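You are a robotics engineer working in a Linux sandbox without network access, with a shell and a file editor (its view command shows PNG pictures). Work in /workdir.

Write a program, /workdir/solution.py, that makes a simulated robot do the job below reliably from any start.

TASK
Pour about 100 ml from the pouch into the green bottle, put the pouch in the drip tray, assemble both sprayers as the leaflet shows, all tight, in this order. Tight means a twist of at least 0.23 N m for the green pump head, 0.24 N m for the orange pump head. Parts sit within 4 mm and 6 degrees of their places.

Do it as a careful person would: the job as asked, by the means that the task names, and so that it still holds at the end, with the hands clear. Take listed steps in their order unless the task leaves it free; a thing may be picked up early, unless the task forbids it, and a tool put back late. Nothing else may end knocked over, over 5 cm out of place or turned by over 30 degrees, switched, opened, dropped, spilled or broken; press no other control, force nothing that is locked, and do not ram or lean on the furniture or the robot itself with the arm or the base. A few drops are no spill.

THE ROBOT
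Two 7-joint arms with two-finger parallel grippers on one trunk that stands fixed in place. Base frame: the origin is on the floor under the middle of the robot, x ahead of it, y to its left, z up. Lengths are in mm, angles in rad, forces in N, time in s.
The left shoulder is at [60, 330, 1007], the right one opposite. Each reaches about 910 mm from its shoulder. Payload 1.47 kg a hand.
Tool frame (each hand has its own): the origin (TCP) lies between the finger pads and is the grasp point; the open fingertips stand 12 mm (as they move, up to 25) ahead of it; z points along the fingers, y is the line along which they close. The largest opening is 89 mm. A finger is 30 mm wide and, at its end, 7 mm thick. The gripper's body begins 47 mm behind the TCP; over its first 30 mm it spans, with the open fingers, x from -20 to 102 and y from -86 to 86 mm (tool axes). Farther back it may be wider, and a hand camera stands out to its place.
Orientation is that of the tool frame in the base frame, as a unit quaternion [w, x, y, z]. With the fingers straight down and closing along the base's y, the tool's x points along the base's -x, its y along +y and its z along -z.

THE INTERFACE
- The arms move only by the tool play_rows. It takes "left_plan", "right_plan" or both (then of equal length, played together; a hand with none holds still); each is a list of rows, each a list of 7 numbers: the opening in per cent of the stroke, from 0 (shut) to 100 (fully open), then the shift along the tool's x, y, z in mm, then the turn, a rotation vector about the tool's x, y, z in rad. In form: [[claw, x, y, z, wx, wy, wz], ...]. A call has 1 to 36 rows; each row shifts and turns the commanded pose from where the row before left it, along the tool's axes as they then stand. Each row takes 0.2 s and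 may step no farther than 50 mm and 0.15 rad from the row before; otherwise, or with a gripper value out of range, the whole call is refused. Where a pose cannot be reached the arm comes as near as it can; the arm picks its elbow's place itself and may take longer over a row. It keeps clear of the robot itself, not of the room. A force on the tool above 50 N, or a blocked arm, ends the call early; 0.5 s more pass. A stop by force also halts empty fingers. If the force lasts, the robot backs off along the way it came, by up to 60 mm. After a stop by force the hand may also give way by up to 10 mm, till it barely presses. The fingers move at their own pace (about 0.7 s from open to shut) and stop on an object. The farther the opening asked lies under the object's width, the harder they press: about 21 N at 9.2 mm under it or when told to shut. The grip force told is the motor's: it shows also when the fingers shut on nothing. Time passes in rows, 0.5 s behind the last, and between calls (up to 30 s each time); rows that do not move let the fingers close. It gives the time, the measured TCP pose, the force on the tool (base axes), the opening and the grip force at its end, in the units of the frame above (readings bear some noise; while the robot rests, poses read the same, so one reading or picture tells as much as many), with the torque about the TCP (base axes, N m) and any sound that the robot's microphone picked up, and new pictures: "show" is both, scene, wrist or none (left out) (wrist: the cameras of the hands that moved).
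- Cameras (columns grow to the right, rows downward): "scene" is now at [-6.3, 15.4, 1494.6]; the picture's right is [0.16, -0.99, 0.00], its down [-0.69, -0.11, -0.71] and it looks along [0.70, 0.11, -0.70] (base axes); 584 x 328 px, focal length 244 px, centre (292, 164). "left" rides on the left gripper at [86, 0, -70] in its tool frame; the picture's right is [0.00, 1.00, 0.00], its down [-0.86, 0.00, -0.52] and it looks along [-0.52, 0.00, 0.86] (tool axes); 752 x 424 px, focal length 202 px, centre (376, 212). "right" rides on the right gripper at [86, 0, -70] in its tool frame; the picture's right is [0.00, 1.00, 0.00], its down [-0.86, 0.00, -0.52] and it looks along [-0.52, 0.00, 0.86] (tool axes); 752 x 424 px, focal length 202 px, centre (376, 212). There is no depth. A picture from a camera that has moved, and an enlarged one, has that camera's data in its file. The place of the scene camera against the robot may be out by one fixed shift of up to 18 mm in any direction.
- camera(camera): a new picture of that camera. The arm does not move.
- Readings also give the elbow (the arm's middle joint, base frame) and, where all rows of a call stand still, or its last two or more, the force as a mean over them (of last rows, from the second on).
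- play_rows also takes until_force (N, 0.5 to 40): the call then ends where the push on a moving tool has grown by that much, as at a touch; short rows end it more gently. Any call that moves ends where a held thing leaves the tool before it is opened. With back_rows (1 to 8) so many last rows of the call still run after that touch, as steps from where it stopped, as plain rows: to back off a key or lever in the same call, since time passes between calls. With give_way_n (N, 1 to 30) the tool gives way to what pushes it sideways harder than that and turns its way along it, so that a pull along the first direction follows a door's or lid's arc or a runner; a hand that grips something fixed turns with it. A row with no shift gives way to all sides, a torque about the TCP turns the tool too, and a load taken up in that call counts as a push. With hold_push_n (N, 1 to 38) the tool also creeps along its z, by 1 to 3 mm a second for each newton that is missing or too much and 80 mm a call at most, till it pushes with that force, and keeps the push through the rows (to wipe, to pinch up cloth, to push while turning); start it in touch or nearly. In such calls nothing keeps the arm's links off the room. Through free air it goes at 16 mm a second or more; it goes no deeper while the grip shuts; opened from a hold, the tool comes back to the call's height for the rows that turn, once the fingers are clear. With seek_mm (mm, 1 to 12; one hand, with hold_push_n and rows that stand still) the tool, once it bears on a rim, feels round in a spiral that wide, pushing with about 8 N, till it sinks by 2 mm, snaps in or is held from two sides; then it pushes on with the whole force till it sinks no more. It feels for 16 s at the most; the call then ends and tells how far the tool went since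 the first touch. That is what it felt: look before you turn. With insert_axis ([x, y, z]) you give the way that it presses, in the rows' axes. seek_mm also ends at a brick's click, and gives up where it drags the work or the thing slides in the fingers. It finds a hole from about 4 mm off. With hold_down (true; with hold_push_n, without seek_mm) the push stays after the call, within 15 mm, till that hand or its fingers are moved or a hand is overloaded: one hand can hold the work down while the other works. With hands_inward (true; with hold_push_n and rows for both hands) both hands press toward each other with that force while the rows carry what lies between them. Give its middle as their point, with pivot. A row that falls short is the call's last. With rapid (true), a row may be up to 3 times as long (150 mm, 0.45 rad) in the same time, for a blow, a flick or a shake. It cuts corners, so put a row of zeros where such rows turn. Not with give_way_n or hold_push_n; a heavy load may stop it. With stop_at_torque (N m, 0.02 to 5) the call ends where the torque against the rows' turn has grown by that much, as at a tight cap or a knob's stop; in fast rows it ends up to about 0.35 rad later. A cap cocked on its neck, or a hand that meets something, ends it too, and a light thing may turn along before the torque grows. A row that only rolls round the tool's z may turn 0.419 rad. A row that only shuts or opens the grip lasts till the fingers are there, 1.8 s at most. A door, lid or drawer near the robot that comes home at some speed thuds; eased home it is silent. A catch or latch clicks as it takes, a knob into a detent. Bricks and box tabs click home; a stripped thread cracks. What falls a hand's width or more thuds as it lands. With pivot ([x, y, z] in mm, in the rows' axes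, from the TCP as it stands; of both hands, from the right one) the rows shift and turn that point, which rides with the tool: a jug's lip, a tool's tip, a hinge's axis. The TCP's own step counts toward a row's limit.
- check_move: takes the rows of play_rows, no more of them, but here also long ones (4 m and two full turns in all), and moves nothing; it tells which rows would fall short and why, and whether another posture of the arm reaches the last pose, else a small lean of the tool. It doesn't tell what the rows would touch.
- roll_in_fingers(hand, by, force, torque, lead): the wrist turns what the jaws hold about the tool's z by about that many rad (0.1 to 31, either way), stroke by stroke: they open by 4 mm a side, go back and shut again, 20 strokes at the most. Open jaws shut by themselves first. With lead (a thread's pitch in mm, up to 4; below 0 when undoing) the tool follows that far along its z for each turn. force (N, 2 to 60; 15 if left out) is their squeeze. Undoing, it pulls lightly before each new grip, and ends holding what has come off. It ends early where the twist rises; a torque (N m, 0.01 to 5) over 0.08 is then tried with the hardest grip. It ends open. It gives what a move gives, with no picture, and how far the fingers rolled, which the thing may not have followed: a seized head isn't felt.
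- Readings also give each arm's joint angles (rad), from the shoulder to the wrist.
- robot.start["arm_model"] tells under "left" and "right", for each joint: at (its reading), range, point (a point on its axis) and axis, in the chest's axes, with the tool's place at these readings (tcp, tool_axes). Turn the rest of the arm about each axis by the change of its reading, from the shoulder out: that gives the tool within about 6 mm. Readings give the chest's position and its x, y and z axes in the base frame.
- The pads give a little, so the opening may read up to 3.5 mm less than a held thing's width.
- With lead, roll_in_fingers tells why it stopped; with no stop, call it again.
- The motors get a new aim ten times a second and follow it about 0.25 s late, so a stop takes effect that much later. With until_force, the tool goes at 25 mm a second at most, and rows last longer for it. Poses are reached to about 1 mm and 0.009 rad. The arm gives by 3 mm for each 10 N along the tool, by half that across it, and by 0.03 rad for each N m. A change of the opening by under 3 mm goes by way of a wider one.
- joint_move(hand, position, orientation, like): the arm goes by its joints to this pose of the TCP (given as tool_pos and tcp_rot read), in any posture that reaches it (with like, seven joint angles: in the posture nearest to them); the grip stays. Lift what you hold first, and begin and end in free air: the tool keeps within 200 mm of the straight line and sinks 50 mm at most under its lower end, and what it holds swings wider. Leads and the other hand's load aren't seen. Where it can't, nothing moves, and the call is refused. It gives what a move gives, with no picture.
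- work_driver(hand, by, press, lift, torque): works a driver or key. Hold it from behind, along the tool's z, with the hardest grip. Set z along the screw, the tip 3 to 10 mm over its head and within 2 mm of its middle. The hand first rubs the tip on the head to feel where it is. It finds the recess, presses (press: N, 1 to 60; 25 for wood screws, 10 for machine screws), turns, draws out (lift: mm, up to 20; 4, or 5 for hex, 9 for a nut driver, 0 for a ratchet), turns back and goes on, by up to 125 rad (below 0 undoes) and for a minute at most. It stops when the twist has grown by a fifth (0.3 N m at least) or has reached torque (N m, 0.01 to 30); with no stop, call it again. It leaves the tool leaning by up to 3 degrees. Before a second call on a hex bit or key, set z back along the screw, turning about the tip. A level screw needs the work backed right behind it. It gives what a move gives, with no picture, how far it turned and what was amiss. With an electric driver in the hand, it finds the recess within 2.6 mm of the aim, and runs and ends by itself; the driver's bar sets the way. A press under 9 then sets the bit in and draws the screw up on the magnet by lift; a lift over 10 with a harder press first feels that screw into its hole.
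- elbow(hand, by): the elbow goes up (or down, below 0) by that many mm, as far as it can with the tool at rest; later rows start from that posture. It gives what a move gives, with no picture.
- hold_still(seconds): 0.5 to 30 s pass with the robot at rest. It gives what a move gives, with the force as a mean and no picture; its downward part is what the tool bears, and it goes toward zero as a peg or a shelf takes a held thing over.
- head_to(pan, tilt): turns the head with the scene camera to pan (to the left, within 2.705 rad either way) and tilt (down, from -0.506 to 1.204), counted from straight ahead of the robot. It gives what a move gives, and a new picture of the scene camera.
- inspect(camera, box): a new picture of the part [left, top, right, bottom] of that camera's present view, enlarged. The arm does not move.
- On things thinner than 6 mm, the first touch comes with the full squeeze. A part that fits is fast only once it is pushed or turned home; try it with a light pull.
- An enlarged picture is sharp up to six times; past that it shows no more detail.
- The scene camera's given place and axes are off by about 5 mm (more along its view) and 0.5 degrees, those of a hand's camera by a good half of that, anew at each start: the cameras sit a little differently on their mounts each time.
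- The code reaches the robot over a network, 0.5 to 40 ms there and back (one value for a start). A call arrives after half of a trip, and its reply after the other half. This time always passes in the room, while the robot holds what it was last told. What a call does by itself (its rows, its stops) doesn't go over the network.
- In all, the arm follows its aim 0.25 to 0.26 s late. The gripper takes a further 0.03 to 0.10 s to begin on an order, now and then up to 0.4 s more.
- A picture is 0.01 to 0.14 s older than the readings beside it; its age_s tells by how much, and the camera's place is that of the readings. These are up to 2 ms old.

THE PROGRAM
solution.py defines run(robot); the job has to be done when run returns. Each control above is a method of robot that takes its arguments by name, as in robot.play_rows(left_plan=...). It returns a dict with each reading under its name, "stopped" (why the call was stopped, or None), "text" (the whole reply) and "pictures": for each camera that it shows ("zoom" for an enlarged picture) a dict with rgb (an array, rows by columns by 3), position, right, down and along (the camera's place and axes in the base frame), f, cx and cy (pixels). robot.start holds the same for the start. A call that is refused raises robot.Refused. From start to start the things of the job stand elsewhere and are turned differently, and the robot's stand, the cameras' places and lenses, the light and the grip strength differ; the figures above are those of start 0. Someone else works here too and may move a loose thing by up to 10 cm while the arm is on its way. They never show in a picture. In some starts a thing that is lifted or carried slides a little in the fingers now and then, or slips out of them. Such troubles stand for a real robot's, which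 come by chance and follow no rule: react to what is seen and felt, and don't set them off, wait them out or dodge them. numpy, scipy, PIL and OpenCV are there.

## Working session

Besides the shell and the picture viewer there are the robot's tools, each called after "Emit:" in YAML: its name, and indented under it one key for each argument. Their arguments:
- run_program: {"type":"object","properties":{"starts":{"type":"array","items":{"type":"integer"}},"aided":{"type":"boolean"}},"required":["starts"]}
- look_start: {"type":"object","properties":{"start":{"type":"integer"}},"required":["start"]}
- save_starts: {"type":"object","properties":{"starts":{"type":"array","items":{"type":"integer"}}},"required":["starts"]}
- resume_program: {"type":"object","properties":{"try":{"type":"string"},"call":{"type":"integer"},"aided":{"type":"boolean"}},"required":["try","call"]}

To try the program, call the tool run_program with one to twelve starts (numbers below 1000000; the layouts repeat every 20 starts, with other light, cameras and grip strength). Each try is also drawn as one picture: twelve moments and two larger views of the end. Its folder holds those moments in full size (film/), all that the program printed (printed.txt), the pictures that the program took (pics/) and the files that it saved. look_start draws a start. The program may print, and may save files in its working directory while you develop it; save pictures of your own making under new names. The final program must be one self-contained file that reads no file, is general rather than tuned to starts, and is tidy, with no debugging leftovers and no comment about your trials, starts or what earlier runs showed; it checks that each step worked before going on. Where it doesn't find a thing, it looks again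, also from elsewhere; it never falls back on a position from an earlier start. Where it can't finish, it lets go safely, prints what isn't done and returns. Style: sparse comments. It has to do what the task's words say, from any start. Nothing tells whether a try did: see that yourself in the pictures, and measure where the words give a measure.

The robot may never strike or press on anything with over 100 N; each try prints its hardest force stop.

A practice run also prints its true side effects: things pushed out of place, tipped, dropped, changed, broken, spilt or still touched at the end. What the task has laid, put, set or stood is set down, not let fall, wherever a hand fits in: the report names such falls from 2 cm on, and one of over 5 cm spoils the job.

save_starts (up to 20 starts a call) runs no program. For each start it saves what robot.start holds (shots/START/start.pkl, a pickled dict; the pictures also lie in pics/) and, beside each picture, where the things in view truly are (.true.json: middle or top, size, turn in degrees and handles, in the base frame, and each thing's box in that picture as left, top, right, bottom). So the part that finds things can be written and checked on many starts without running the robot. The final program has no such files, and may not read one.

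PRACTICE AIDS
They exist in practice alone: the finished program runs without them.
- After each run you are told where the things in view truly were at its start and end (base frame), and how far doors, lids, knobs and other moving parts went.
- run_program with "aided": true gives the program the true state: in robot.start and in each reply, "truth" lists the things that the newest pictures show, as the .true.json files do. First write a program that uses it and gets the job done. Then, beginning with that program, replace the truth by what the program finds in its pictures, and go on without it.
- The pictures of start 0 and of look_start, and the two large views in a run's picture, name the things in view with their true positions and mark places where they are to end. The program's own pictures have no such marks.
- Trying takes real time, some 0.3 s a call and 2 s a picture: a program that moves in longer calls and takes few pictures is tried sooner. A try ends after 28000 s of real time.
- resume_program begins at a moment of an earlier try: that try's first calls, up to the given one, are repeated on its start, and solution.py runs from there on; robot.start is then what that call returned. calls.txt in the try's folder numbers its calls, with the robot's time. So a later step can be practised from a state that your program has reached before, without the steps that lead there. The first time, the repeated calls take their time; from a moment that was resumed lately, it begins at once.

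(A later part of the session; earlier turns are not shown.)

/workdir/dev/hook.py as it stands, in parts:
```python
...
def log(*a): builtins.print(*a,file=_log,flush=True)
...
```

Emit:
run_program:
  starts: [15,16,0,3,7,10,11,18]
  aided: true

```text
start 15: the program ran to its end; ended at 859 s after 589 calls; force stops 0; side effects: none; picture: runs/047_start15/film.png
truly, at the start (base frame, mm): pouch middle [730.0, 452.0, 874.0], turned 88.0 degrees; green bottle middle [697.0, 182.0, 824.0], turned 94.0 degrees; spray drip top [850.0, 300.0, 753.0], turned -90.0 degrees; bottle holder middle [718.0, 75.0, 768.0], turned -9.0 degrees; dip tube middle [760.0, -244.0, 848.0], turned -90.0 degrees; orange bottle middle [672.0, -330.0, 824.0], turned -52.0 degrees; dip tube middle [760.0, -296.0, 848.0], turned -90.0 degrees; green pump head middle [674.0, -41.0, 775.0], turned -58.0 degrees; green trigger lever middle [558.0, 113.0, 747.0], turned 77.0 degrees; green nozzle middle [654.0, 331.0, 757.0], turned 167.0 degrees; green sprayer hood middle [661.0, 495.0, 756.0], turned 120.0 degrees; orange pump head middle [588.0, -386.0, 775.0], turned 93.0 degrees; orange trigger lever middle [591.0, -242.0, 756.0], turned -118.0 degrees; orange sprayer hood middle [663.0, -415.0, 760.0], turned 130.0 degrees
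truly, at the end (base frame, mm): pouch middle [848.0, 303.0, 878.0], turned -64.0 degrees; green bottle middle [697.0, 182.0, 824.0], turned 94.0 degrees; spray drip top [850.0, 300.0, 753.0], turned -90.0 degrees; bottle holder middle [718.0, 75.0, 768.0], turned -9.0 degrees; dip tube middle [760.0, -244.0, 848.0], turned -90.0 degrees; orange bottle middle [672.0, -330.0, 824.0], turned -52.0 degrees; dip tube middle [760.0, -296.0, 848.0], turned -90.0 degrees; green pump head middle [655.0, -227.0, 775.0], turned 30.0 degrees; green trigger lever middle [558.0, 113.0, 747.0], turned 77.0 degrees; green nozzle middle [654.0, 331.0, 757.0], turned 167.0 degrees; green sprayer hood middle [661.0, 495.0, 756.0], turned 120.0 degrees; orange pump head middle [588.0, -386.0, 775.0], turned 93.0 degrees; orange trigger lever middle [591.0, -242.0, 756.0], turned -118.0 degrees; orange sprayer hood middle [663.0, -415.0, 760.0], turned 130.0 degrees
Poured 100 ml by the level and 103 ml by the weight.
Setback: the left arm fell short: out of reach.
Setback: the left arm fell short: out of reach.
Setback: the left arm fell short: out of reach.
Not done: set out the holder, fit the green sprayer's bottle, fit the orange sprayer's bottle, fit t

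start 16: the program ran to its end; ended at 1288 s after 885 calls; force stops 0; side effects: none; picture: runs/047_start16/film.png
truly, at the start (base frame, mm): pouch middle [685.0, 340.0, 874.0], turned 90.0 degrees; green bottle middle [576.0, 310.0, 824.0], turned -94.0 degrees; spray drip top [800.0, 300.0, 753.0], turned -90.0 degrees; bottle holder middle [690.0, 30.0, 768.0], turned -90.0 degrees; dip tube middle [710.0, -244.0, 848.0], turned -90.0 degrees; orange bottle middle [788.0, 39.0, 824.0], turned 8.0 degrees; dip tube middle [710.0, -296.0, 848.0], turned -90.0 degrees; green pump head middle [556.0, 166.0, 775.0], turned 93.0 degrees; green trigger lever middle [513.0, 96.0, 753.0], turned 122.0 degrees; green sprayer hood middle [612.0, 425.0, 761.0], turned -159.0 degrees; orange pump head middle [637.0, -363.0, 775.0], turned 50.0 degrees; orange trigger lever middle [618.0, 145.0, 756.0], turned -91.0 degrees; orange nozzle middle [590.0, 37.0, 757.0], turned -177.0 degrees; orange sprayer hood middle [551.0, -385.0, 761.0], turned 145.0 degrees
truly, at the end (base frame, mm): pouch middle [800.0, 299.0, 878.0], turned -68.0 degrees; green bottle middle [625.0, 36.0, 832.0], turned 144.0 degrees; spray drip top [800.0, 300.0, 753.0], turned -90.0 degrees; bottle holder middle [606.0, -37.0, 768.0], turned -105.0 degrees; dip tube middle [710.0, -244.0, 848.0], turned -90.0 degrees; orange bottle middle [586.0, -110.0, 832.0], turned -11.0 degrees; dip tube middle [710.0, -296.0, 848.0], turned -90.0 degrees; green pump head middle [556.0, 166.0, 775.0], turned 93.0 degrees; green trigger lever middle [513.0, 96.0, 753.0], turned 123.0 degrees; green nozzle middle [762.0, 145.0, 757.0], turned 78.0 degrees; green sprayer hood middle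 [612.0, 425.0, 761.0], turned -159.0 degrees; orange pump head middle [637.0, -363.0, 775.0], turned 50.0 degrees; orange trigger lever middle [618.0, 145.0, 756.0], turned -91.0 degrees; orange nozzle middle [604.0, 273.0, 757.0], turned -150.0 degrees; orange sprayer hood middle [551.0, -385.0, 761.0], turned 145.0 degrees
Setback: the right arm fell short: out of reach.
Setback: the right arm fell short: out of reach.
Poured 100 ml by the level and 95 ml by the weight.
Setback: the green tube has been moved.
Setback: the green tube has been moved.
Setback: the green tube has been moved.
Not done: fit the green sprayer's tube, fit the orange sprayer's tube, fit the green sprayer's head,

start 0: the program ran to its end; ended at 1130 s after 783 calls; force stops 0; side effects: none; picture: runs/047_start0/film.png
truly, at the start (base frame, mm): pouch middle [588.0, 520.0, 869.0], turned 25.0 degrees; green bottle middle [690.0, 210.0, 824.0], turned -90.0 degrees; spray drip top [800.0, 300.0, 753.0], turned -90.0 degrees; bottle holder middle [735.0, 27.0, 768.0], turned -106.0 degrees; dip tube middle [710.0, -244.0, 848.0], turned -90.0 degrees; orange bottle middle [706.0, -376.0, 824.0], turned -141.0 degrees; dip tube middle [710.0, -296.0, 848.0], turned -90.0 degrees; green pump head middle [641.0, 292.0, 775.0], turned -62.0 degrees; green trigger lever middle [531.0, 266.0, 756.0], turned 94.0 degrees; green nozzle middle [697.0, 347.0, 757.0], turned -148.0 degrees; green sprayer hood middle [626.0, 217.0, 761.0], turned -68.0 degrees; orange pump head middle [606.0, -59.0, 775.0], turned -122.0 degrees; orange trigger lever middle [621.0, -267.0, 756.0], turned -94.0 degrees; orange nozzle middle [583.0, -153.0, 757.0], turned -100.0 degrees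; orange sprayer hood middle [579.0, -385.0, 761.0], turned -35.0 degrees
truly, at the end (base frame, mm): pouch middle [800.0, 300.0, 878.0], turned -70.0 degrees; green bottle middle [576.0, 118.0, 832.0], turned -91.0 degrees; spray drip top [800.0, 300.0, 753.0], turned -90.0 degrees; bottle holder middle [576.0, 42.0, 768.0], turned -90.0 degrees; dip tube middle [710.0, -244.0, 848.0], turned -90.0 degrees; orange bottle middle [575.0, -32.0, 832.0], turned -127.0 degrees; dip tube middle [711.0, -295.0, 848.0], turned -91.0 degrees; green pump head middle [641.0, 292.0, 775.0], turned -62.0 degrees; green trigger lever middle [531.0, 266.0, 756.0], turned 94.0 degrees; green nozzle middle [697.0, 347.0, 757.0], turned -148.0 degrees; green sprayer hood middle [574.0, 243.0, 761.0], turned -75.0 degrees; orange pump head middle [561.0, -270.0, 775.0], turned -120.0 degrees; orange trigger lever middle [621.0, -267.0, 756.0], turned -94.0 degrees; orange nozzle middle [583.0, -153.0, 757.0], turned -100.0 degrees; orange sprayer hood middle [579.0, -385.0, 761.0], turned -35.0 degrees
Poured 98 ml by the level and 99 ml by the weight.
Setback: the fingers missed the green hood.
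Setback: the green tube or its place is not to be seen.
Setback: the green tube or its place is not to be seen.
Setback: the green tube or its place is not to be seen.
Not done: fit the green sprayer's tube, fit the orange sprayer's tube, fit the green sprayer's head,

start 3: the program ran to its end; ended at 941 s after 661 calls; force stops 0; side effects: none; picture: runs/047_start3/film.png
truly, at the start (base frame, mm): pouch middle [700.0, 364.0, 874.0], turned -82.0 degrees; green bottle middle [575.0, 358.0, 824.0], turned 174.0 degrees; spray drip top [815.0, 302.0, 753.0], turned -91.0 degrees; bottle holder middle [702.0, 33.0, 768.0], turned -91.0 degrees; dip tube middle [718.0, -241.0, 848.0], turned -91.0 degrees; orange bottle middle [669.0, -166.0, 824.0], turned 125.0 degrees; dip tube middle [717.0, -293.0, 848.0], turned -91.0 degrees; green pump head middle [567.0, 208.0, 775.0], turned 45.0 degrees; green trigger lever middle [813.0, 120.0, 756.0], turned 156.0 degrees; green nozzle middle [638.0, 352.0, 757.0], turned 25.0 degrees; green sprayer hood middle [514.0, 108.0, 758.0], turned 25.0 degrees; orange pump head middle [563.0, 30.0, 775.0], turned -73.0 degrees; orange trigger lever middle [796.0, 33.0, 756.0], turned 43.0 degrees; orange nozzle middle [574.0, -25.0, 757.0], turned -105.0 degrees; orange sprayer hood middle [537.0, -379.0, 761.0], turned 62.0 degrees
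truly, at the end (base frame, mm): pouch middle [816.0, 300.0, 878.0], turned -68.0 degrees; green bottle middle [624.0, 49.0, 832.0], turned 160.0 degrees; spray drip top [815.0, 302.0, 753.0], turned -91.0 degrees; bottle holder middle [604.0, -22.0, 768.0], turned -105.0 degrees; dip tube middle [718.0, -241.0, 848.0], turned -91.0 degrees; orange bottle middle [586.0, -94.0, 832.0], turned 135.0 degrees; dip tube middle [718.0, -292.0, 848.0], turned -91.0 degrees; green pump head middle [567.0, 208.0, 775.0], turned 45.0 degrees; green trigger lever middle [813.0, 120.0, 756.0], turned 156.0 degrees; green nozzle middle [638.0, 352.0, 757.0], turned 25.0 degrees; green sprayer hood middle [513.0, 108.0, 758.0], turned 25.0 degrees; orange pump head middle [664.0, 254.0, 775.0], turned -30.0 degrees; orange trigger lever middle [696.0, 412.0, 756.0], turned 90.0 degrees; orange nozzle middle [582.0, -265.0, 757.0], turned -102.0 degrees; orange sprayer hood middle [537.0, -379.0, 761.0], turned 62.0 degrees
Poured 98 ml by the level and 104 ml by the weight.
Setback: the green tube or its place is not to be seen.
Setback: the green tube or its place is not to be seen.
Setback: the green tube or its place is not to be seen.
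Not done: fit the green sprayer's tube, fit the orange sprayer's tube, fit the green sprayer's head,

start 7: the program crashed; ended at 181 s after 109 calls; force stops 0; side effects: none; picture: runs/047_start7/film.png
truly, at the start (base frame, mm): pouch middle [628.0, 612.0, 869.0], turned -14.0 degrees; green bottle middle [689.0, 222.0, 824.0], turned -96.0 degrees; spray drip top [800.0, 400.0, 753.0], turned -90.0 degrees; bottle holder middle [735.0, 113.0, 768.0], turned -9.0 degrees; dip tube middle [710.0, -144.0, 848.0], turned -90.0 degrees; orange bottle middle [750.0, -278.0, 824.0], turned 41.0 degrees; dip tube middle [710.0, -196.0, 848.0], turned -90.0 degrees; green pump head middle [527.0, 301.0, 775.0], turned -5.0 degrees; green trigger lever middle [500.0, -47.0, 747.0], turned -88.0 degrees; green nozzle middle [718.0, 297.0, 757.0], turned -179.0 degrees; green sprayer hood middle [614.0, 452.0, 761.0], turned -82.0 degrees; orange pump head middle [636.0, -143.0, 775.0], turned 163.0 degrees; orange trigger lever middle [497.0, 146.0, 747.0], turned 91.0 degrees; orange nozzle middle [546.0, -99.0, 757.0], turned 135.0 degrees; orange sprayer hood middle [805.0, -81.0, 761.0], turned 132.0 degrees
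truly, at the end (base frame, mm): pouch middle [628.0, 612.0, 869.0], turned -14.0 degrees; green bottle middle [689.0, 222.0, 824.0], turned -96.0 degrees; spray drip top [800.0, 400.0, 753.0], turned -90.0 degrees; bottle holder middle [735.0, 113.0, 768.0], turned -9.0 degrees; dip tube middle [710.0, -144.0, 848.0], turned -90.0 degrees; orange bottle middle [750.0, -278.0, 824.0], turned 41.0 degrees; dip tube middle [710.0, -196.0, 848.0], turned -90.0 degrees; green pump head middle [527.0, 301.0, 775.0], turned -5.0 degrees; green trigger lever middle [500.0, -47.0, 747.0], turned -88.0 degrees; green nozzle middle [718.0, 297.0, 757.0], turned -179.0 degrees; green sprayer hood middle [614.0, 452.0, 761.0], turned -82.0 degrees; orange pump head middle [636.0, -143.0, 775.0], turned 163.0 degrees; orange trigger lever middle [497.0, 146.0, 747.0], turned 91.0 degrees; orange nozzle middle [546.0, -99.0, 757.0], turned 135.0 degrees; orange sprayer hood middle [588.0, -270.0, 761.0], turned 90.0 degrees; tube stand middle [710.0, -170.0, 830.0], turned -90.0 degrees
 "solution.py", line 1606, in gather
    self.put_aside(thing, reserved)
    ~~~~~~~~~~~~~~^^^^^^^^^^^^^^^^^
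  File "solution.py", line 1596, in put_aside
    self.bring(thing, self.standing(thing, self.free_spots(thing, home, reserved)))
    ~~~~~~~~~~^^^^^^^^^^^^^^^^^^^^^^^^^^^^^^^^^^^^^^^^^^^^^^^^^^^^^^^^^^^^^^^^^^^^^
  File "solution.py", line 1592, in bring
    self.set_down(self.take(thing, use), use)
    ~~~~~~~~~~~~~^^^^^^^^^^^^^^^^^^^^^^^^^^^^
  File "solution.py", line 1516, in set_down
    if not hand.feel(at(goal) - at(above) - 12 * Z, 2.5, step=2.5) or thing.T[2, 3] > goal[2, 3] + 12:
           ~~~~~~~~~^^^^^^^^^^^^^^^^^^^^^^^^^^^^^^^^^^^^^^^^^^^^^^
  File "solution.py", line 893, in feel
    return bool(self.play(shifted(self.aim, shift), step=step, until_force=force)["stopped"])
                ~~~~~~~~~^^^^^^^^^^^^^^^^^^^^^^^^^^^^^^^^^^^^^^^^^^^^^^^^^^^^^^^^
  File "solution.py", line 872, in play
    reply = self.cell.call("play_rows", **{f"{self.name}_plan": self.rows(part)}, **options)
  File "solution.py", line 1132, in call
    raise Trouble(f"the {lost} slipped out of the fingers")
<run_path>.Trouble: the orange hood slipped out of the fingers

During handling of the above exception, another exception occurred:

Traceback (most recent call last):
  File "solution.py", line 2118, in run
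    _run(p)
    ~~~~^^^
  File "solution.py", line 2016, in run
    while steps and job.attempt(*steps[0][1:]):
                    ~~~~~~~~~~~^^^^^^^^^^^^^^^
  File "solution.py", line 2111, in w
    try: return _attempt(s,step,*a)
                ~~~~~~~~^^^^^^^^^^^
  File "solution.py", line 1997, in attempt
    print(f"Setback: {trouble}.")
    ~~~~~^^^^^^^^^^^^^^^^^^^^^^^^
  File "solution.py", line 2033, in print
    if str(a[0]).startswith('Setback'): log('##  ',[f'{f.name}:{f.lineno}' for f in traceback.extract_tb(sys.exc_info()[2]) if f.name!='w']); _P(open(f'setback{_job[0].robot.n}.pk','wb')).dump((0,_job[0].__dict__))
                                                                                                                                              ~~~~~~~~~~~~~~~~~~~~~~~~~~~~~~~~~~~~~~~~~~~~~~~~~~^^^^^^^^^^^^^^^^^^^^^^
_pickle.PicklingError: Can't pickle <class '<run_path>.Grip'>: import of module '<run_path>' failed

start 10: the program ran to its end; ended at 737 s after 423 calls; force stops 0; side effects: spray pouch on the floor; spilled 82 ml or g; spray pouch was dropped, not set down; something was spilt; picture: runs/047_start10/film.png
truly, at the start (base frame, mm): pouch middle [568.0, 97.0, 874.0], turned -174.0 degrees; green bottle middle [788.0, 14.0, 824.0], turned -4.0 degrees; spray drip top [800.0, 250.0, 753.0], turned -90.0 degrees; bottle holder middle [690.0, -20.0, 768.0], turned -90.0 degrees; dip tube middle [710.0, -294.0, 848.0], turned -90.0 degrees; orange bottle middle [653.0, -550.0, 766.0], turned -180.0 degrees; dip tube middle [710.0, -346.0, 848.0], turned -90.0 degrees; green pump head middle [605.0, -36.0, 775.0], turned -61.0 degrees; green trigger lever middle [520.0, -181.0, 756.0], turned -106.0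 degrees; green sprayer hood middle [651.0, 412.0, 761.0], turned -129.0 degrees; orange pump head middle [619.0, -375.0, 775.0], turned 161.0 degrees; orange trigger lever middle [524.0, 24.0, 756.0], turned 28.0 degrees; orange nozzle middle [620.0, -272.0, 757.0], turned 48.0 degrees; orange sprayer hood middle [774.0, -363.0, 761.0], turned 86.0 degrees
truly, at the end (base frame, mm): pouch middle [256.0, 276.0, 19.0], turned -115.0 degrees; green bottle middle [727.0, 166.0, 775.0], turned -155.0 degrees; spray drip top [800.0, 250.0, 753.0], turned -90.0 degrees; bottle holder middle [690.0, -20.0, 768.0], turned -90.0 degrees; dip tube middle [710.0, -294.0, 848.0], turned -90.0 degrees; orange bottle middle [653.0, -550.0, 766.0], turned -180.0 degrees; dip tube middle [710.0, -346.0, 848.0], turned -90.0 degrees; green pump head middle [605.0, -36.0, 775.0], turned -61.0 degrees; green trigger lever middle [520.0, -181.0, 756.0], turned -106.0 degrees; green nozzle middle [613.0, 259.0, 757.0], turned 23.0 degrees; green sprayer hood middle [651.0, 412.0, 761.0], turned -129.0 degrees; orange pump head middle [619.0, -375.0, 775.0], turned 161.0 degrees; orange trigger lever middle [524.0, 24.0, 756.0], turned 28.0 degrees; orange nozzle middle [620.0, -272.0, 757.0], turned 48.0 degrees; orange sprayer hood middle [603.0, -196.0, 761.0], turned 66.0 degrees; drip tray middle [800.0, 250.0, 755.0], turned -90.0 degrees
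Setback: the pouch or its place is not to be seen.
Setback: the pouch or its place is not to be seen.
Setback: the pouch or its place is not to be seen.
Not done: pour into the green bottle, put the pouch in the drip tray, set out the holder, fit the gr

start 11: the program ran to its end; ended at 810 s after 559 calls; force stops 0; side effects: none; picture: runs/047_start11/film.png
truly, at the start (base frame, mm): pouch middle [625.0, 321.0, 874.0], turned 176.0 degrees; green bottle middle [570.0, 152.0, 824.0], turned 50.0 degrees; spray drip top [800.0, 200.0, 753.0], turned -90.0 degrees; bottle holder middle [731.0, -52.0, 768.0], turned -90.0 degrees; dip tube middle [710.0, -344.0, 848.0], turned -90.0 degrees; orange bottle middle [590.0, -438.0, 824.0], turned 146.0 degrees; dip tube middle [710.0, -396.0, 848.0], turned -90.0 degrees; green pump head middle [543.0, 73.0, 775.0], turned -11.0 degrees; green trigger lever middle [616.0, -21.0, 756.0], turned -103.0 degrees; green nozzle middle [673.0, 257.0, 757.0], turned -79.0 degrees; green sprayer hood middle [690.0, 405.0, 752.0], turned 3.0 degrees; orange pump head middle [545.0, -239.0, 775.0], turned 63.0 degrees; orange trigger lever middle [630.0, -118.0, 756.0], turned 29.0 degrees; orange sprayer hood middle [509.0, -318.0, 758.0], turned -142.0 degrees
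truly, at the end (base frame, mm): pouch middle [799.0, 201.0, 878.0], turned -71.0 degrees; green bottle middle [570.0, 152.0, 824.0], turned 50.0 degrees; spray drip top [800.0, 200.0, 753.0], turned -90.0 degrees; bottle holder middle [731.0, -52.0, 768.0], turned -91.0 degrees; dip tube middle [710.0, -344.0, 848.0], turned -90.0 degrees; orange bottle middle [590.0, -438.0, 824.0], turned 146.0 degrees; dip tube middle [710.0, -396.0, 848.0], turned -90.0 degrees; green pump head middle [591.0, 291.0, 775.0], turned 30.0 degrees; green trigger lever middle [616.0, -21.0, 756.0], turned -103.0 degrees; green nozzle middle [673.0, 257.0, 757.0], turned -79.0 degrees; green sprayer hood middle [690.0, 405.0, 752.0], turned 3.0 degrees; orange pump head middle [545.0, -239.0, 775.0], turned 62.0 degrees; orange trigger lever middle [574.0, -88.0, 756.0], turned 53.0 degrees; orange nozzle middle [779.0, -437.0, 757.0], turned 174.0 degrees; orange sprayer hood middle [509.0, -318.0, 758.0], turned -142.0 degrees
Setback: the pouch or its place is not to be seen.
Poured 97 ml by the level and 104 ml by the weight.
Setback: the orange trigger has been moved.
Setback: the right arm fell short: out of reach.
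Setback: the right arm fell short: out of reach.
Not done: set out the holder, fit the green sprayer's bottle, fit the orange sprayer's bottle, fit t

start 18: the program ran to its end; ended at 1020 s after 711 calls; force stops 0; side effects: none; picture: runs/047_start18/film.png
truly, at the start (base frame, mm): pouch middle [689.0, 353.0, 874.0], turned -100.0 degrees; green bottle middle [679.0, 223.0, 824.0], turned 87.0 degrees; spray drip top [802.0, 198.0, 753.0], turned 92.0 degrees; bottle holder middle [690.0, 30.0, 768.0], turned -90.0 degrees; dip tube middle [710.0, -244.0, 848.0], turned -90.0 degrees; orange bottle middle [784.0, 8.0, 824.0], turned 160.0 degrees; dip tube middle [710.0, -296.0, 848.0], turned -90.0 degrees; green pump head middle [586.0, 130.0, 775.0], turned -52.0 degrees; green trigger lever middle [504.0, 148.0, 750.0], turned 117.0 degrees; green nozzle middle [488.0, 45.0, 748.0], turned -63.0 degrees; green sprayer hood middle [595.0, 244.0, 761.0], turned -59.0 degrees; orange pump head middle [619.0, -166.0, 775.0], turned 154.0 degrees; orange trigger lever middle [731.0, -141.0, 756.0], turned -74.0 degrees; orange nozzle middle [485.0, -93.0, 748.0], turned 105.0 degrees; orange sprayer hood middle [740.0, -388.0, 761.0], turned 133.0 degrees
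truly, at the end (base frame, mm): pouch middle [802.0, 199.0, 878.0], turned -75.0 degrees; green bottle middle [592.0, 98.0, 832.0], turned 66.0 degrees; spray drip top [802.0, 198.0, 753.0], turned 92.0 degrees; bottle holder middle [591.0, 23.0, 768.0], turned -91.0 degrees; dip tube middle [710.0, -245.0, 848.0], turned -90.0 degrees; orange bottle middle [590.0, -53.0, 832.0], turned 130.0 degrees; dip tube middle [710.0, -297.0, 848.0], turned -89.0 degrees; green pump head middle [604.0, 350.0, 775.0], turned -30.0 degrees; green trigger lever middle [504.0, 148.0, 750.0], turned 117.0 degrees; green nozzle middle [488.0, 45.0, 748.0], turned -63.0 degrees; green sprayer hood middle [595.0, 244.0, 761.0], turned -59.0 degrees; orange pump head middle [580.0, -252.0, 775.0], turned 104.0 degrees; orange trigger lever middle [731.0, -141.0, 756.0], turned -74.0 degrees; orange nozzle middle [485.0, -93.0, 748.0], turned 105.0 degrees; orange sprayer hood middle [740.0, -388.0, 761.0], turned 133.0 degrees
Poured 100 ml by the level and 103 ml by the weight.
Setback: the green tube has been moved.
Setback: the green tube or its place is not to be seen.
Setback: the green tube or its place is not to be seen.
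Not done: fit the green sprayer's tube, fit the orange sprayer's tube, fit the green sprayer's head,
```

```bash
cd /workdir; cat > sm.sh <<'E'
#!/bin/bash
for d in /workdir/runs/$1_*; do echo "${d##*_} $(grep STEP $d/log.txt | tail -1 | cut -c4-) $(tail -1 $d/log.txt | grep -o 'cpu.*')"; awk '/^#[0-9]/{n=$1} /^## STEP/{s=$3} /^## (Setback|CRASH)/{sub(/ cpu.*/,""); printf "  s%s %s %s",s,n,substr($0,13,90)} /^##   \[/{gsub(/:[0-9]+|\047|,/,""); print " " substr($0,14,90)}' $d/log.txt; done
E
chmod +x sm.sh; ./sm.sh 047
```

```text
start0 STEP 5 fit_tube green at call 639 cpu 103 wall 2093
  s2 #400 the fingers missed the green hood.  site_holder gather put_aside bring take pick seize clasp]
  s5 #703 the green tube or its place is not to be seen.  fit_tube drop_in examine]
  s5 #738 the green tube or its place is not to be seen.  fit_tube drop_in examine]
  s5 #770 the green tube or its place is not to be seen.  fit_tube drop_in examine]
start10 STEP 0 pour at call 1 cpu 47 wall 1262
  s0 #305 the pouch or its place is not to be seen.  pour examine]
  s0 #352 the pouch or its place is not to be seen.  pour examine]
  s0 #421 the pouch or its place is not to be seen.  pour examine]
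start11 STEP 2 site_holder at call 359 cpu 69 wall 1646
  s0 #171 the pouch or its place is not to be seen.  pour examine]
  s2 #416 the orange trigger has been moved.  site_holder put_aside bring take pick seize confirm]
  s2 #481 the right arm fell short: out of reach.  site_holder put_aside bring take study closeups begin travel sweep go]
  s2 #557 the right arm fell short: out of reach.  site_holder put_aside bring take study closeups begin travel sweep go]
start15 STEP 2 site_holder at call 288 cpu 81 wall 1561
  s2 #330 the left arm fell short: out of reach.  site_holder put_aside bring take study closeups begin travel sweep go]
  s2 #459 the left arm fell short: out of reach.  site_holder put_aside bring take study closeups begin travel sweep go]
  s2 #586 the left arm fell short: out of reach.  site_holder put_aside bring take study closeups begin travel sweep go]
start16 STEP 5 fit_tube green at call 690 cpu 75 wall 2385
  s0 #111 the right arm fell short: out of reach.  pour examine closeups begin travel sweep go]
  s0 #121 the right arm fell short: out of reach.  pour examine closeups begin travel sweep go]
  s5 #715 the green tube has been moved.  fit_tube drop_in take pick seize confirm]
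  s5 #797 the green tube has been moved.  fit_tube drop_in take pick seize confirm]
  s5 #882 the green tube has been moved.  fit_tube drop_in take pick seize confirm]
start18 STEP 5 fit_tube green at call 517 cpu 52 wall 2018
  s5 #547 the green tube has been moved.  fit_tube drop_in take pick seize confirm]
  s5 #669 the green tube or its place is not to be seen.  fit_tube drop_in examine]
  s5 #697 the green tube or its place is not to be seen.  fit_tube drop_in examine]
start3 STEP 5 fit_tube green at call 535 cpu 50 wall 1815
  s5 #589 the green tube or its place is not to be seen.  fit_tube drop_in examine]
  s5 #617 the green tube or its place is not to be seen.  fit_tube drop_in examine]
  s5 #649 the green tube or its place is not to be seen.  fit_tube drop_in examine]
start7 STEP 0 pour at call 1 
  s0 #109 the orange hood slipped out of the fingers.  pour gather put_aside bring set_down feel play call]
  s0 #109 ceback (most recent call last):
```

```bash
cd /workdir; wc -l dev/src/*.py; cat dev/mk.sh; cat dev/hook.py; cat dev/rl.py; cat sm.sh lg.sh; nproc; free -g; df -h . | tail -1
```

```text
  180 dev/src/10_geom.py
  169 dev/src/20_models.py
  106 dev/src/30_views.py
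  168 dev/src/35_fit.py
  170 dev/src/40_kin.py
  292 dev/src/50_hand.py
  230 dev/src/60_cell.py
  291 dev/src/70_grips.py
  416 dev/src/80_job.py
 2022 total
#!/bin/bash
# mk.sh [stop] [tries] [resume_dir k]
cd /workdir/dev; (cat src/*.py | sed "s/for self.setbacks in range(6)/for self.setbacks in range(${2:-6})/"; echo; echo "STOP=${1:-99}"; if [ -n "$3" ]; then echo "RESUME=('$3',$4)"; else echo "RESUME=None"; fi; cat hook.py) > ../solution.py; python3 -m py_compile ../solution.py
[ -n "$3" ] && grep "STEP $4 " /workdir/runs/$3/log.txt; true


import pickle, builtins, sys, time, traceback, json
_job=[]; _t0=time.time(); _log=open('log.txt','w')
def log(*a): builtins.print(*a,file=_log,flush=True)
def print(*a):
    log('##',*a,'cpu %.0f wall %.0f'%(time.process_time(),time.time()-_t0))
    if str(a[0]).startswith('Setback'): log('##  ',[f'{f.name}:{f.lineno}' for f in traceback.extract_tb(sys.exc_info()[2]) if f.name!='w']); _P(open(f'setback{_job[0].robot.n}.pk','wb')).dump((0,_job[0].__dict__))
    if not str(a[0]).startswith('Done'): builtins.print(str(a[0])[:100])
np.set_printoptions(precision=2, suppress=True, linewidth=200)
_N={'bottle':'bottle','head':'pump head','trigger':'trigger lever','nozzle':'nozzle','hood':'sprayer hood'}
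_M={'bottle':[0,0,75],'head':[1,0,26],'trigger':[0,0,7],'nozzle':[0,0,8.4],'hood':[0,0,12.2],'holder':[0,0,19],'pouch':[0,0,125.4],'tube':[0,0,78],'tray':[0,0,4]}
class Proxy:
    def __init__(s,r): s.r=r; s.start=r.start; s.Refused=r.Refused; s.n=0; s.truth={}
    def __getattr__(s,name):
        def f(**k):
            s.n+=1; assert s.n<4000; t0=time.time()
            try: r=getattr(s.r,name)(**k)
            except s.Refused as e: log(f'#{s.n} REFUSED',name,str(e)[:200]); raise
            new={}
            for t in r.get('truth') or []: new.setdefault(t['name'],[]).append(dict(t,n=s.n))
            s.truth.update(new)
            fr=sys._getframe(1); who=[]
            while fr and len(who)<3:
                if fr.f_code.co_name not in('call','play','go','wait','w'): who.append(fr.f_code.co_name)
                fr=fr.f_back
            who='<'.join(who)
            if 'left_tool_pos' in r:
                ex=[l for l in r['text'].split('\n') if 'reach' in l or not l.startswith(('t:', 'left_', 'right_', 'chest', 'head pan','left joints allow','right joints allow'))]
                hs=['left'] if 'left_plan' in k else ['right'] if 'right_plan' in k else [k['hand']] if 'hand' in k else ['left','right']
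                log(f"#{s.n} t={r['t']:.0f} {who} ~{time.time()-t0:.1f}",*[f"{h[0].upper()} {r[h+'_tool_pos']} F{r.get(h+'_mean force',r[h+'_force'])} Tz{r[h+'_torque'][2]} w{r[h+'_width']}".replace(', ',' ') for h in hs],' | '.join(ex))
            else: log(f'#{s.n} pic {k["camera"]} {who} ~{time.time()-t0:.1f}')
            return r
        return f
def _err(job,t):
    c=job.robot.truth.get({'holder':'bottle holder','pouch':'pouch','tray':'spray drip','tube':'dip tube'}.get(t.kind) or f'{t.colour} {_N.get(t.kind)}')
    if t.T is None or t.kind not in _M: return ''
    m=apply(t.T,_M[t.kind])
    if not c: return f'{t} at {m.round(1)} yaw {np.degrees(bearing(t.T[:3,0])):.0f} lean {np.degrees(lean(t.T)):.0f}'
    c=min(c,key=lambda c:norm(m-c.get('centre',c.get('top'))))
    dy=0 if len(t.shape.spins)>1 else np.degrees(wrap(bearing(t.T[:3,0])-rad(c['yaw'])))
    if t.kind=='tray': dy=(dy+90)%180-90
    e=np.r_[m-c.get('centre',c.get('top')),dy,np.degrees(lean(t.T))-c.get('tilt',0)].round(1)
    return f"{t} err {e} tilt {c.get('tilt')} age {job.robot.n-c['n']}"
def _wrap(cls,name,after):
    f=getattr(cls,name)
    def w(self,*a,**k):
        r=f(self,*a,**k); after(self,*a); return r
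    setattr(cls,name,w)
_wrap(Cell,'survey',lambda s:[log('== survey',_err(s,t)) for t in s.loose()+[s.tray]])
_wrap(Cell,'first_sight',lambda s,v:[log('== mount',at(h.mount),rotvec(h.mount[:3,:3])*1000,h.grey) for h in s.hands])
_wrap(Cell,'study',lambda s,t:log('== study',_err(s,t)))
_wrap(Cell,'restudy',lambda s,h,t:log('== restudy',_err(s,t)))
_wrap(Cell,'confirm',lambda s,h,t:log('== confirm',_err(s,t)))
_wrap(Cell,'examine',lambda s,h,*o:log('== examine',*[_err(s,t) for t in(h.load,*o)],'in hand',at(h.hold@h.grip.T).round(1),np.degrees(rotvec((h.hold@h.grip.T)[:3,:3])).round(1)))
_filling=filling
def filling(*a):
    r=_filling(*a); log('   level %.0f'%r); return r
_align,_recognise=align,recognise
def align(t,poses,views,*a,**k):
    r=_align(t,poses,views,*a,**k)
    if sys._getframe(1).f_code.co_name in('refine','confirm'): log('   fit',t,len(views),'q',r[1],'moved',(apply(r[0][0],_M[t.kind])-apply(poses[0],_M[t.kind])).round(1),np.degrees(twist(poses[0],r[0][0])).round(1))
    return r
def recognise(t,*a):
    r=_recognise(t,*a); (r[1]>.3 or sys._getframe(1).f_code.co_name=='study') and log('   rec',t,at(r[0]).round(),'lean %.0f q %.2f lead %.2f'%(np.degrees(lean(r[0])),*r[1:])); return r
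_photo=Cell.photo; _shots=open('shots.pk','wb')
def w(s,hand,*a,**k):
    v=_photo(s,hand,*a,**k); v.n=s.robot.n
    pickle.dump(dict(n=v.n,truth=s.robot.truth,who=[f.name for f in traceback.extract_stack()[-4:-1]],hand=hand.name,given=v.given,f=v.f,centre=v.centre,mount=hand.mount,grey=hand.grey,screens=[(x.T,x.half,x.radius) for x in v.screens],T={str(t):t.T for t in s.things},pieces={str(t):[str(p) for p in t.pieces[1:]] for t in s.things}),_shots); _shots.flush()
    return v
Cell.photo=w
_known={**{k:globals()[k] for k in('Job','Hand','Thing','Solid','View','Linkage')},**{'S'+k:v for k,v in SHAPES.items()},**{f'G{k}{i}':g for k,v in {**GRIPS,'b':BODY_GRIPS,'h':HEAD_GRIPS}.items() for i,g in enumerate(v)}}
_ids={id(v):k for k,v in _known.items()}
class _P(pickle.Pickler):
    def persistent_id(s,o): return 'none' if isinstance(o,(Proxy,View)) else _ids.get(id(o))
class _U(pickle.Unpickler):
    def persistent_load(s,k): return _known.get(k)
_attempt=Job.attempt
def w(s,step,*a):
    k=w.k; w.k+=1; _job[:]=[s]
    if RESUME and k<RESUME[1] or k>=STOP: return True
    if RESUME and k==RESUME[1]:
        r=s.robot; n,d=_U(open(f'/workdir/runs/{RESUME[0]}/state{k}.pk','rb')).load(); s.__dict__.update(d); s.robot=r; r.n=n
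        for h in s.hands: h.cell=s
    s.wait(); _P(open(f'state{k}.pk','wb')).dump((s.robot.n,s.__dict__)); log('## STEP',k,step.__name__,*a,'at call',s.robot.n)
    try: return _attempt(s,step,*a)
    except Exception: log('## CRASH',traceback.format_exc()); raise
w.k=0; Job.attempt=w
_run=run
def run(robot):
    p=Proxy(robot)
    if RESUME: p.start=pickle.load(open('/workdir/shots/0/start.pkl','rb'))
    _run(p)
import pickle,glob,sys,time,os
src=''.join(open(f).read() for f in sorted(glob.glob('/workdir/dev/src/*.py')))
open('/tmp/src_all.py','w').write(src)
exec(compile(src,'/tmp/src_all.py','exec'))
np.set_printoptions(precision=2,suppress=True,linewidth=200)
class H: pass
def shots(run,start=''):
    d=glob.glob(f'/workdir/runs/{run:03d}_start{start if start!="" else "*"}')[0]; f=open(d+'/shots.pk','rb'); S=[]
    try:
        while 1: S.append(pickle.load(f))
    except EOFError: pass
    files=sorted(glob.glob(d+'/pics/*_zoom.png'),key=lambda p:int(os.path.basename(p).split('_')[0]))
    V={}
    for s,p in zip(S,files):
        v=View.__new__(View); v.rgb=cv2.imread(p)[...,::-1].copy(); v.given,v.f,v.centre=s['given'],s['f'],s['centre']; v.size=np.array(v.rgb.shape[1::-1])
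        v.hand=H(); v.hand.name,v.hand.mount,v.hand.grey=s['hand'],s['mount'],s['grey']; v.screens=[Solid(*x) for x in s['screens']]; v.found={}; v.s=s; v.n=s['n']; v.file=p; V[s['n']]=v
    for v in V.values():
        if v.hand.grey is None: v.hand=next((w.hand for w in V.values() if w.hand.name==v.hand.name and w.hand.grey is not None),v.hand)
    return V
def things(v):
    out={}
    for k,T in v.s['T'].items():
        t=Thing(*k.split()[::-1]); t.T=T; out[k]=t
    for k,ps in v.s['pieces'].items():
        for p in ps: out[k].merge(out[p])
    return out
def scr(W,*but): return solids_of(t for k,t in W.items() if k not in('mat','tray',*but,*[str(p) for b in but for p in W[b].pieces]))
def draw(v,thing=None,T=None,hue=None):
    im=v.rgb.copy()
    if hue: cv2.drawContours(im,cv2.findContours(v.mask(hue),cv2.RETR_LIST,cv2.CHAIN_APPROX_NONE)[0],-1,(255,255,0),1)
    if thing:
        for h,p in thing.patches: cv2.polylines(im,[cv2.convexHull((v.project(apply(thing.T if T is None else T,p))*16).astype(np.int32))],True,(0,255,255),1,cv2.LINE_AA,4)
    cv2.putText(im,str(v.n),(5,25),0,.9,(255,0,0),2); return im
def sheet(ims,cols=3,scale=.6,out='/tmp/s.png'):
    h,w=ims[0].shape[:2]; ims=[cv2.resize(i,(int(w*scale),int(h*scale)),interpolation=cv2.INTER_AREA) for i in ims]
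    while len(ims)%cols: ims.append(0*ims[0])
    cv2.imwrite(out,np.vstack([np.hstack(ims[i:i+cols]) for i in range(0,len(ims),cols)])[...,::-1])
def crop(v,t,r=18,S=180):
    m=v.project(t.middle()); k=S/2/(r*v.f/((t.middle()-at(v.T))@v.T[:3,2])); M=np.array([[k,0,S/2-k*m[0]],[0,k,S/2-k*m[1]]])
    im=cv2.warpAffine(v.rgb,M,(S,S),flags=cv2.INTER_CUBIC); im=np.clip(im*1.5,0,255).astype(np.uint8)
    ms=cv2.warpAffine(v.mask(t.colour),M,(S,S),flags=cv2.INTER_NEAREST); cv2.drawContours(im,cv2.findContours(ms,1,1)[0],-1,(255,255,0),1)
    cv2.polylines(im,[cv2.convexHull((((v.project(apply(t.T,t.outline))-m)*k+S/2)*16).astype(np.int32))],True,(0,255,255),1,cv2.LINE_AA,4); return im
#!/bin/bash
for d in /workdir/runs/$1_*; do echo "${d##*_} $(grep STEP $d/log.txt | tail -1 | cut -c4-) $(tail -1 $d/log.txt | grep -o 'cpu.*')"; awk '/^#[0-9]/{n=$1} /^## STEP/{s=$3} /^## (Setback|CRASH)/{sub(/ cpu.*/,""); printf "  s%s %s %s",s,n,substr($0,13,90)} /^##   \[/{gsub(/:[0-9]+|\047|,/,""); print " " substr($0,14,90)}' $d/log.txt; done
#!/bin/bash
# lg.sh rundir from to
awk -v a=$2 -v b=$3 '/^#[0-9]/{n=substr($1,2)+0} n>=a&&n<=b' /workdir/runs/$1/log.txt | grep -vE '^#[0-9]+ t=[0-9]+ photo' | sed 's/ ~[0-9.]*//; s/<sweep<travel//; s/photo<//; s/  */ /g' | cut -c1-${4:-190}
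2
               total        used        free      shared  buff/cache   available
Mem:               3           0           3           0           0           3
Swap:              0           0           0
/dev/vda        252G  3.4G   78G   5% /
```

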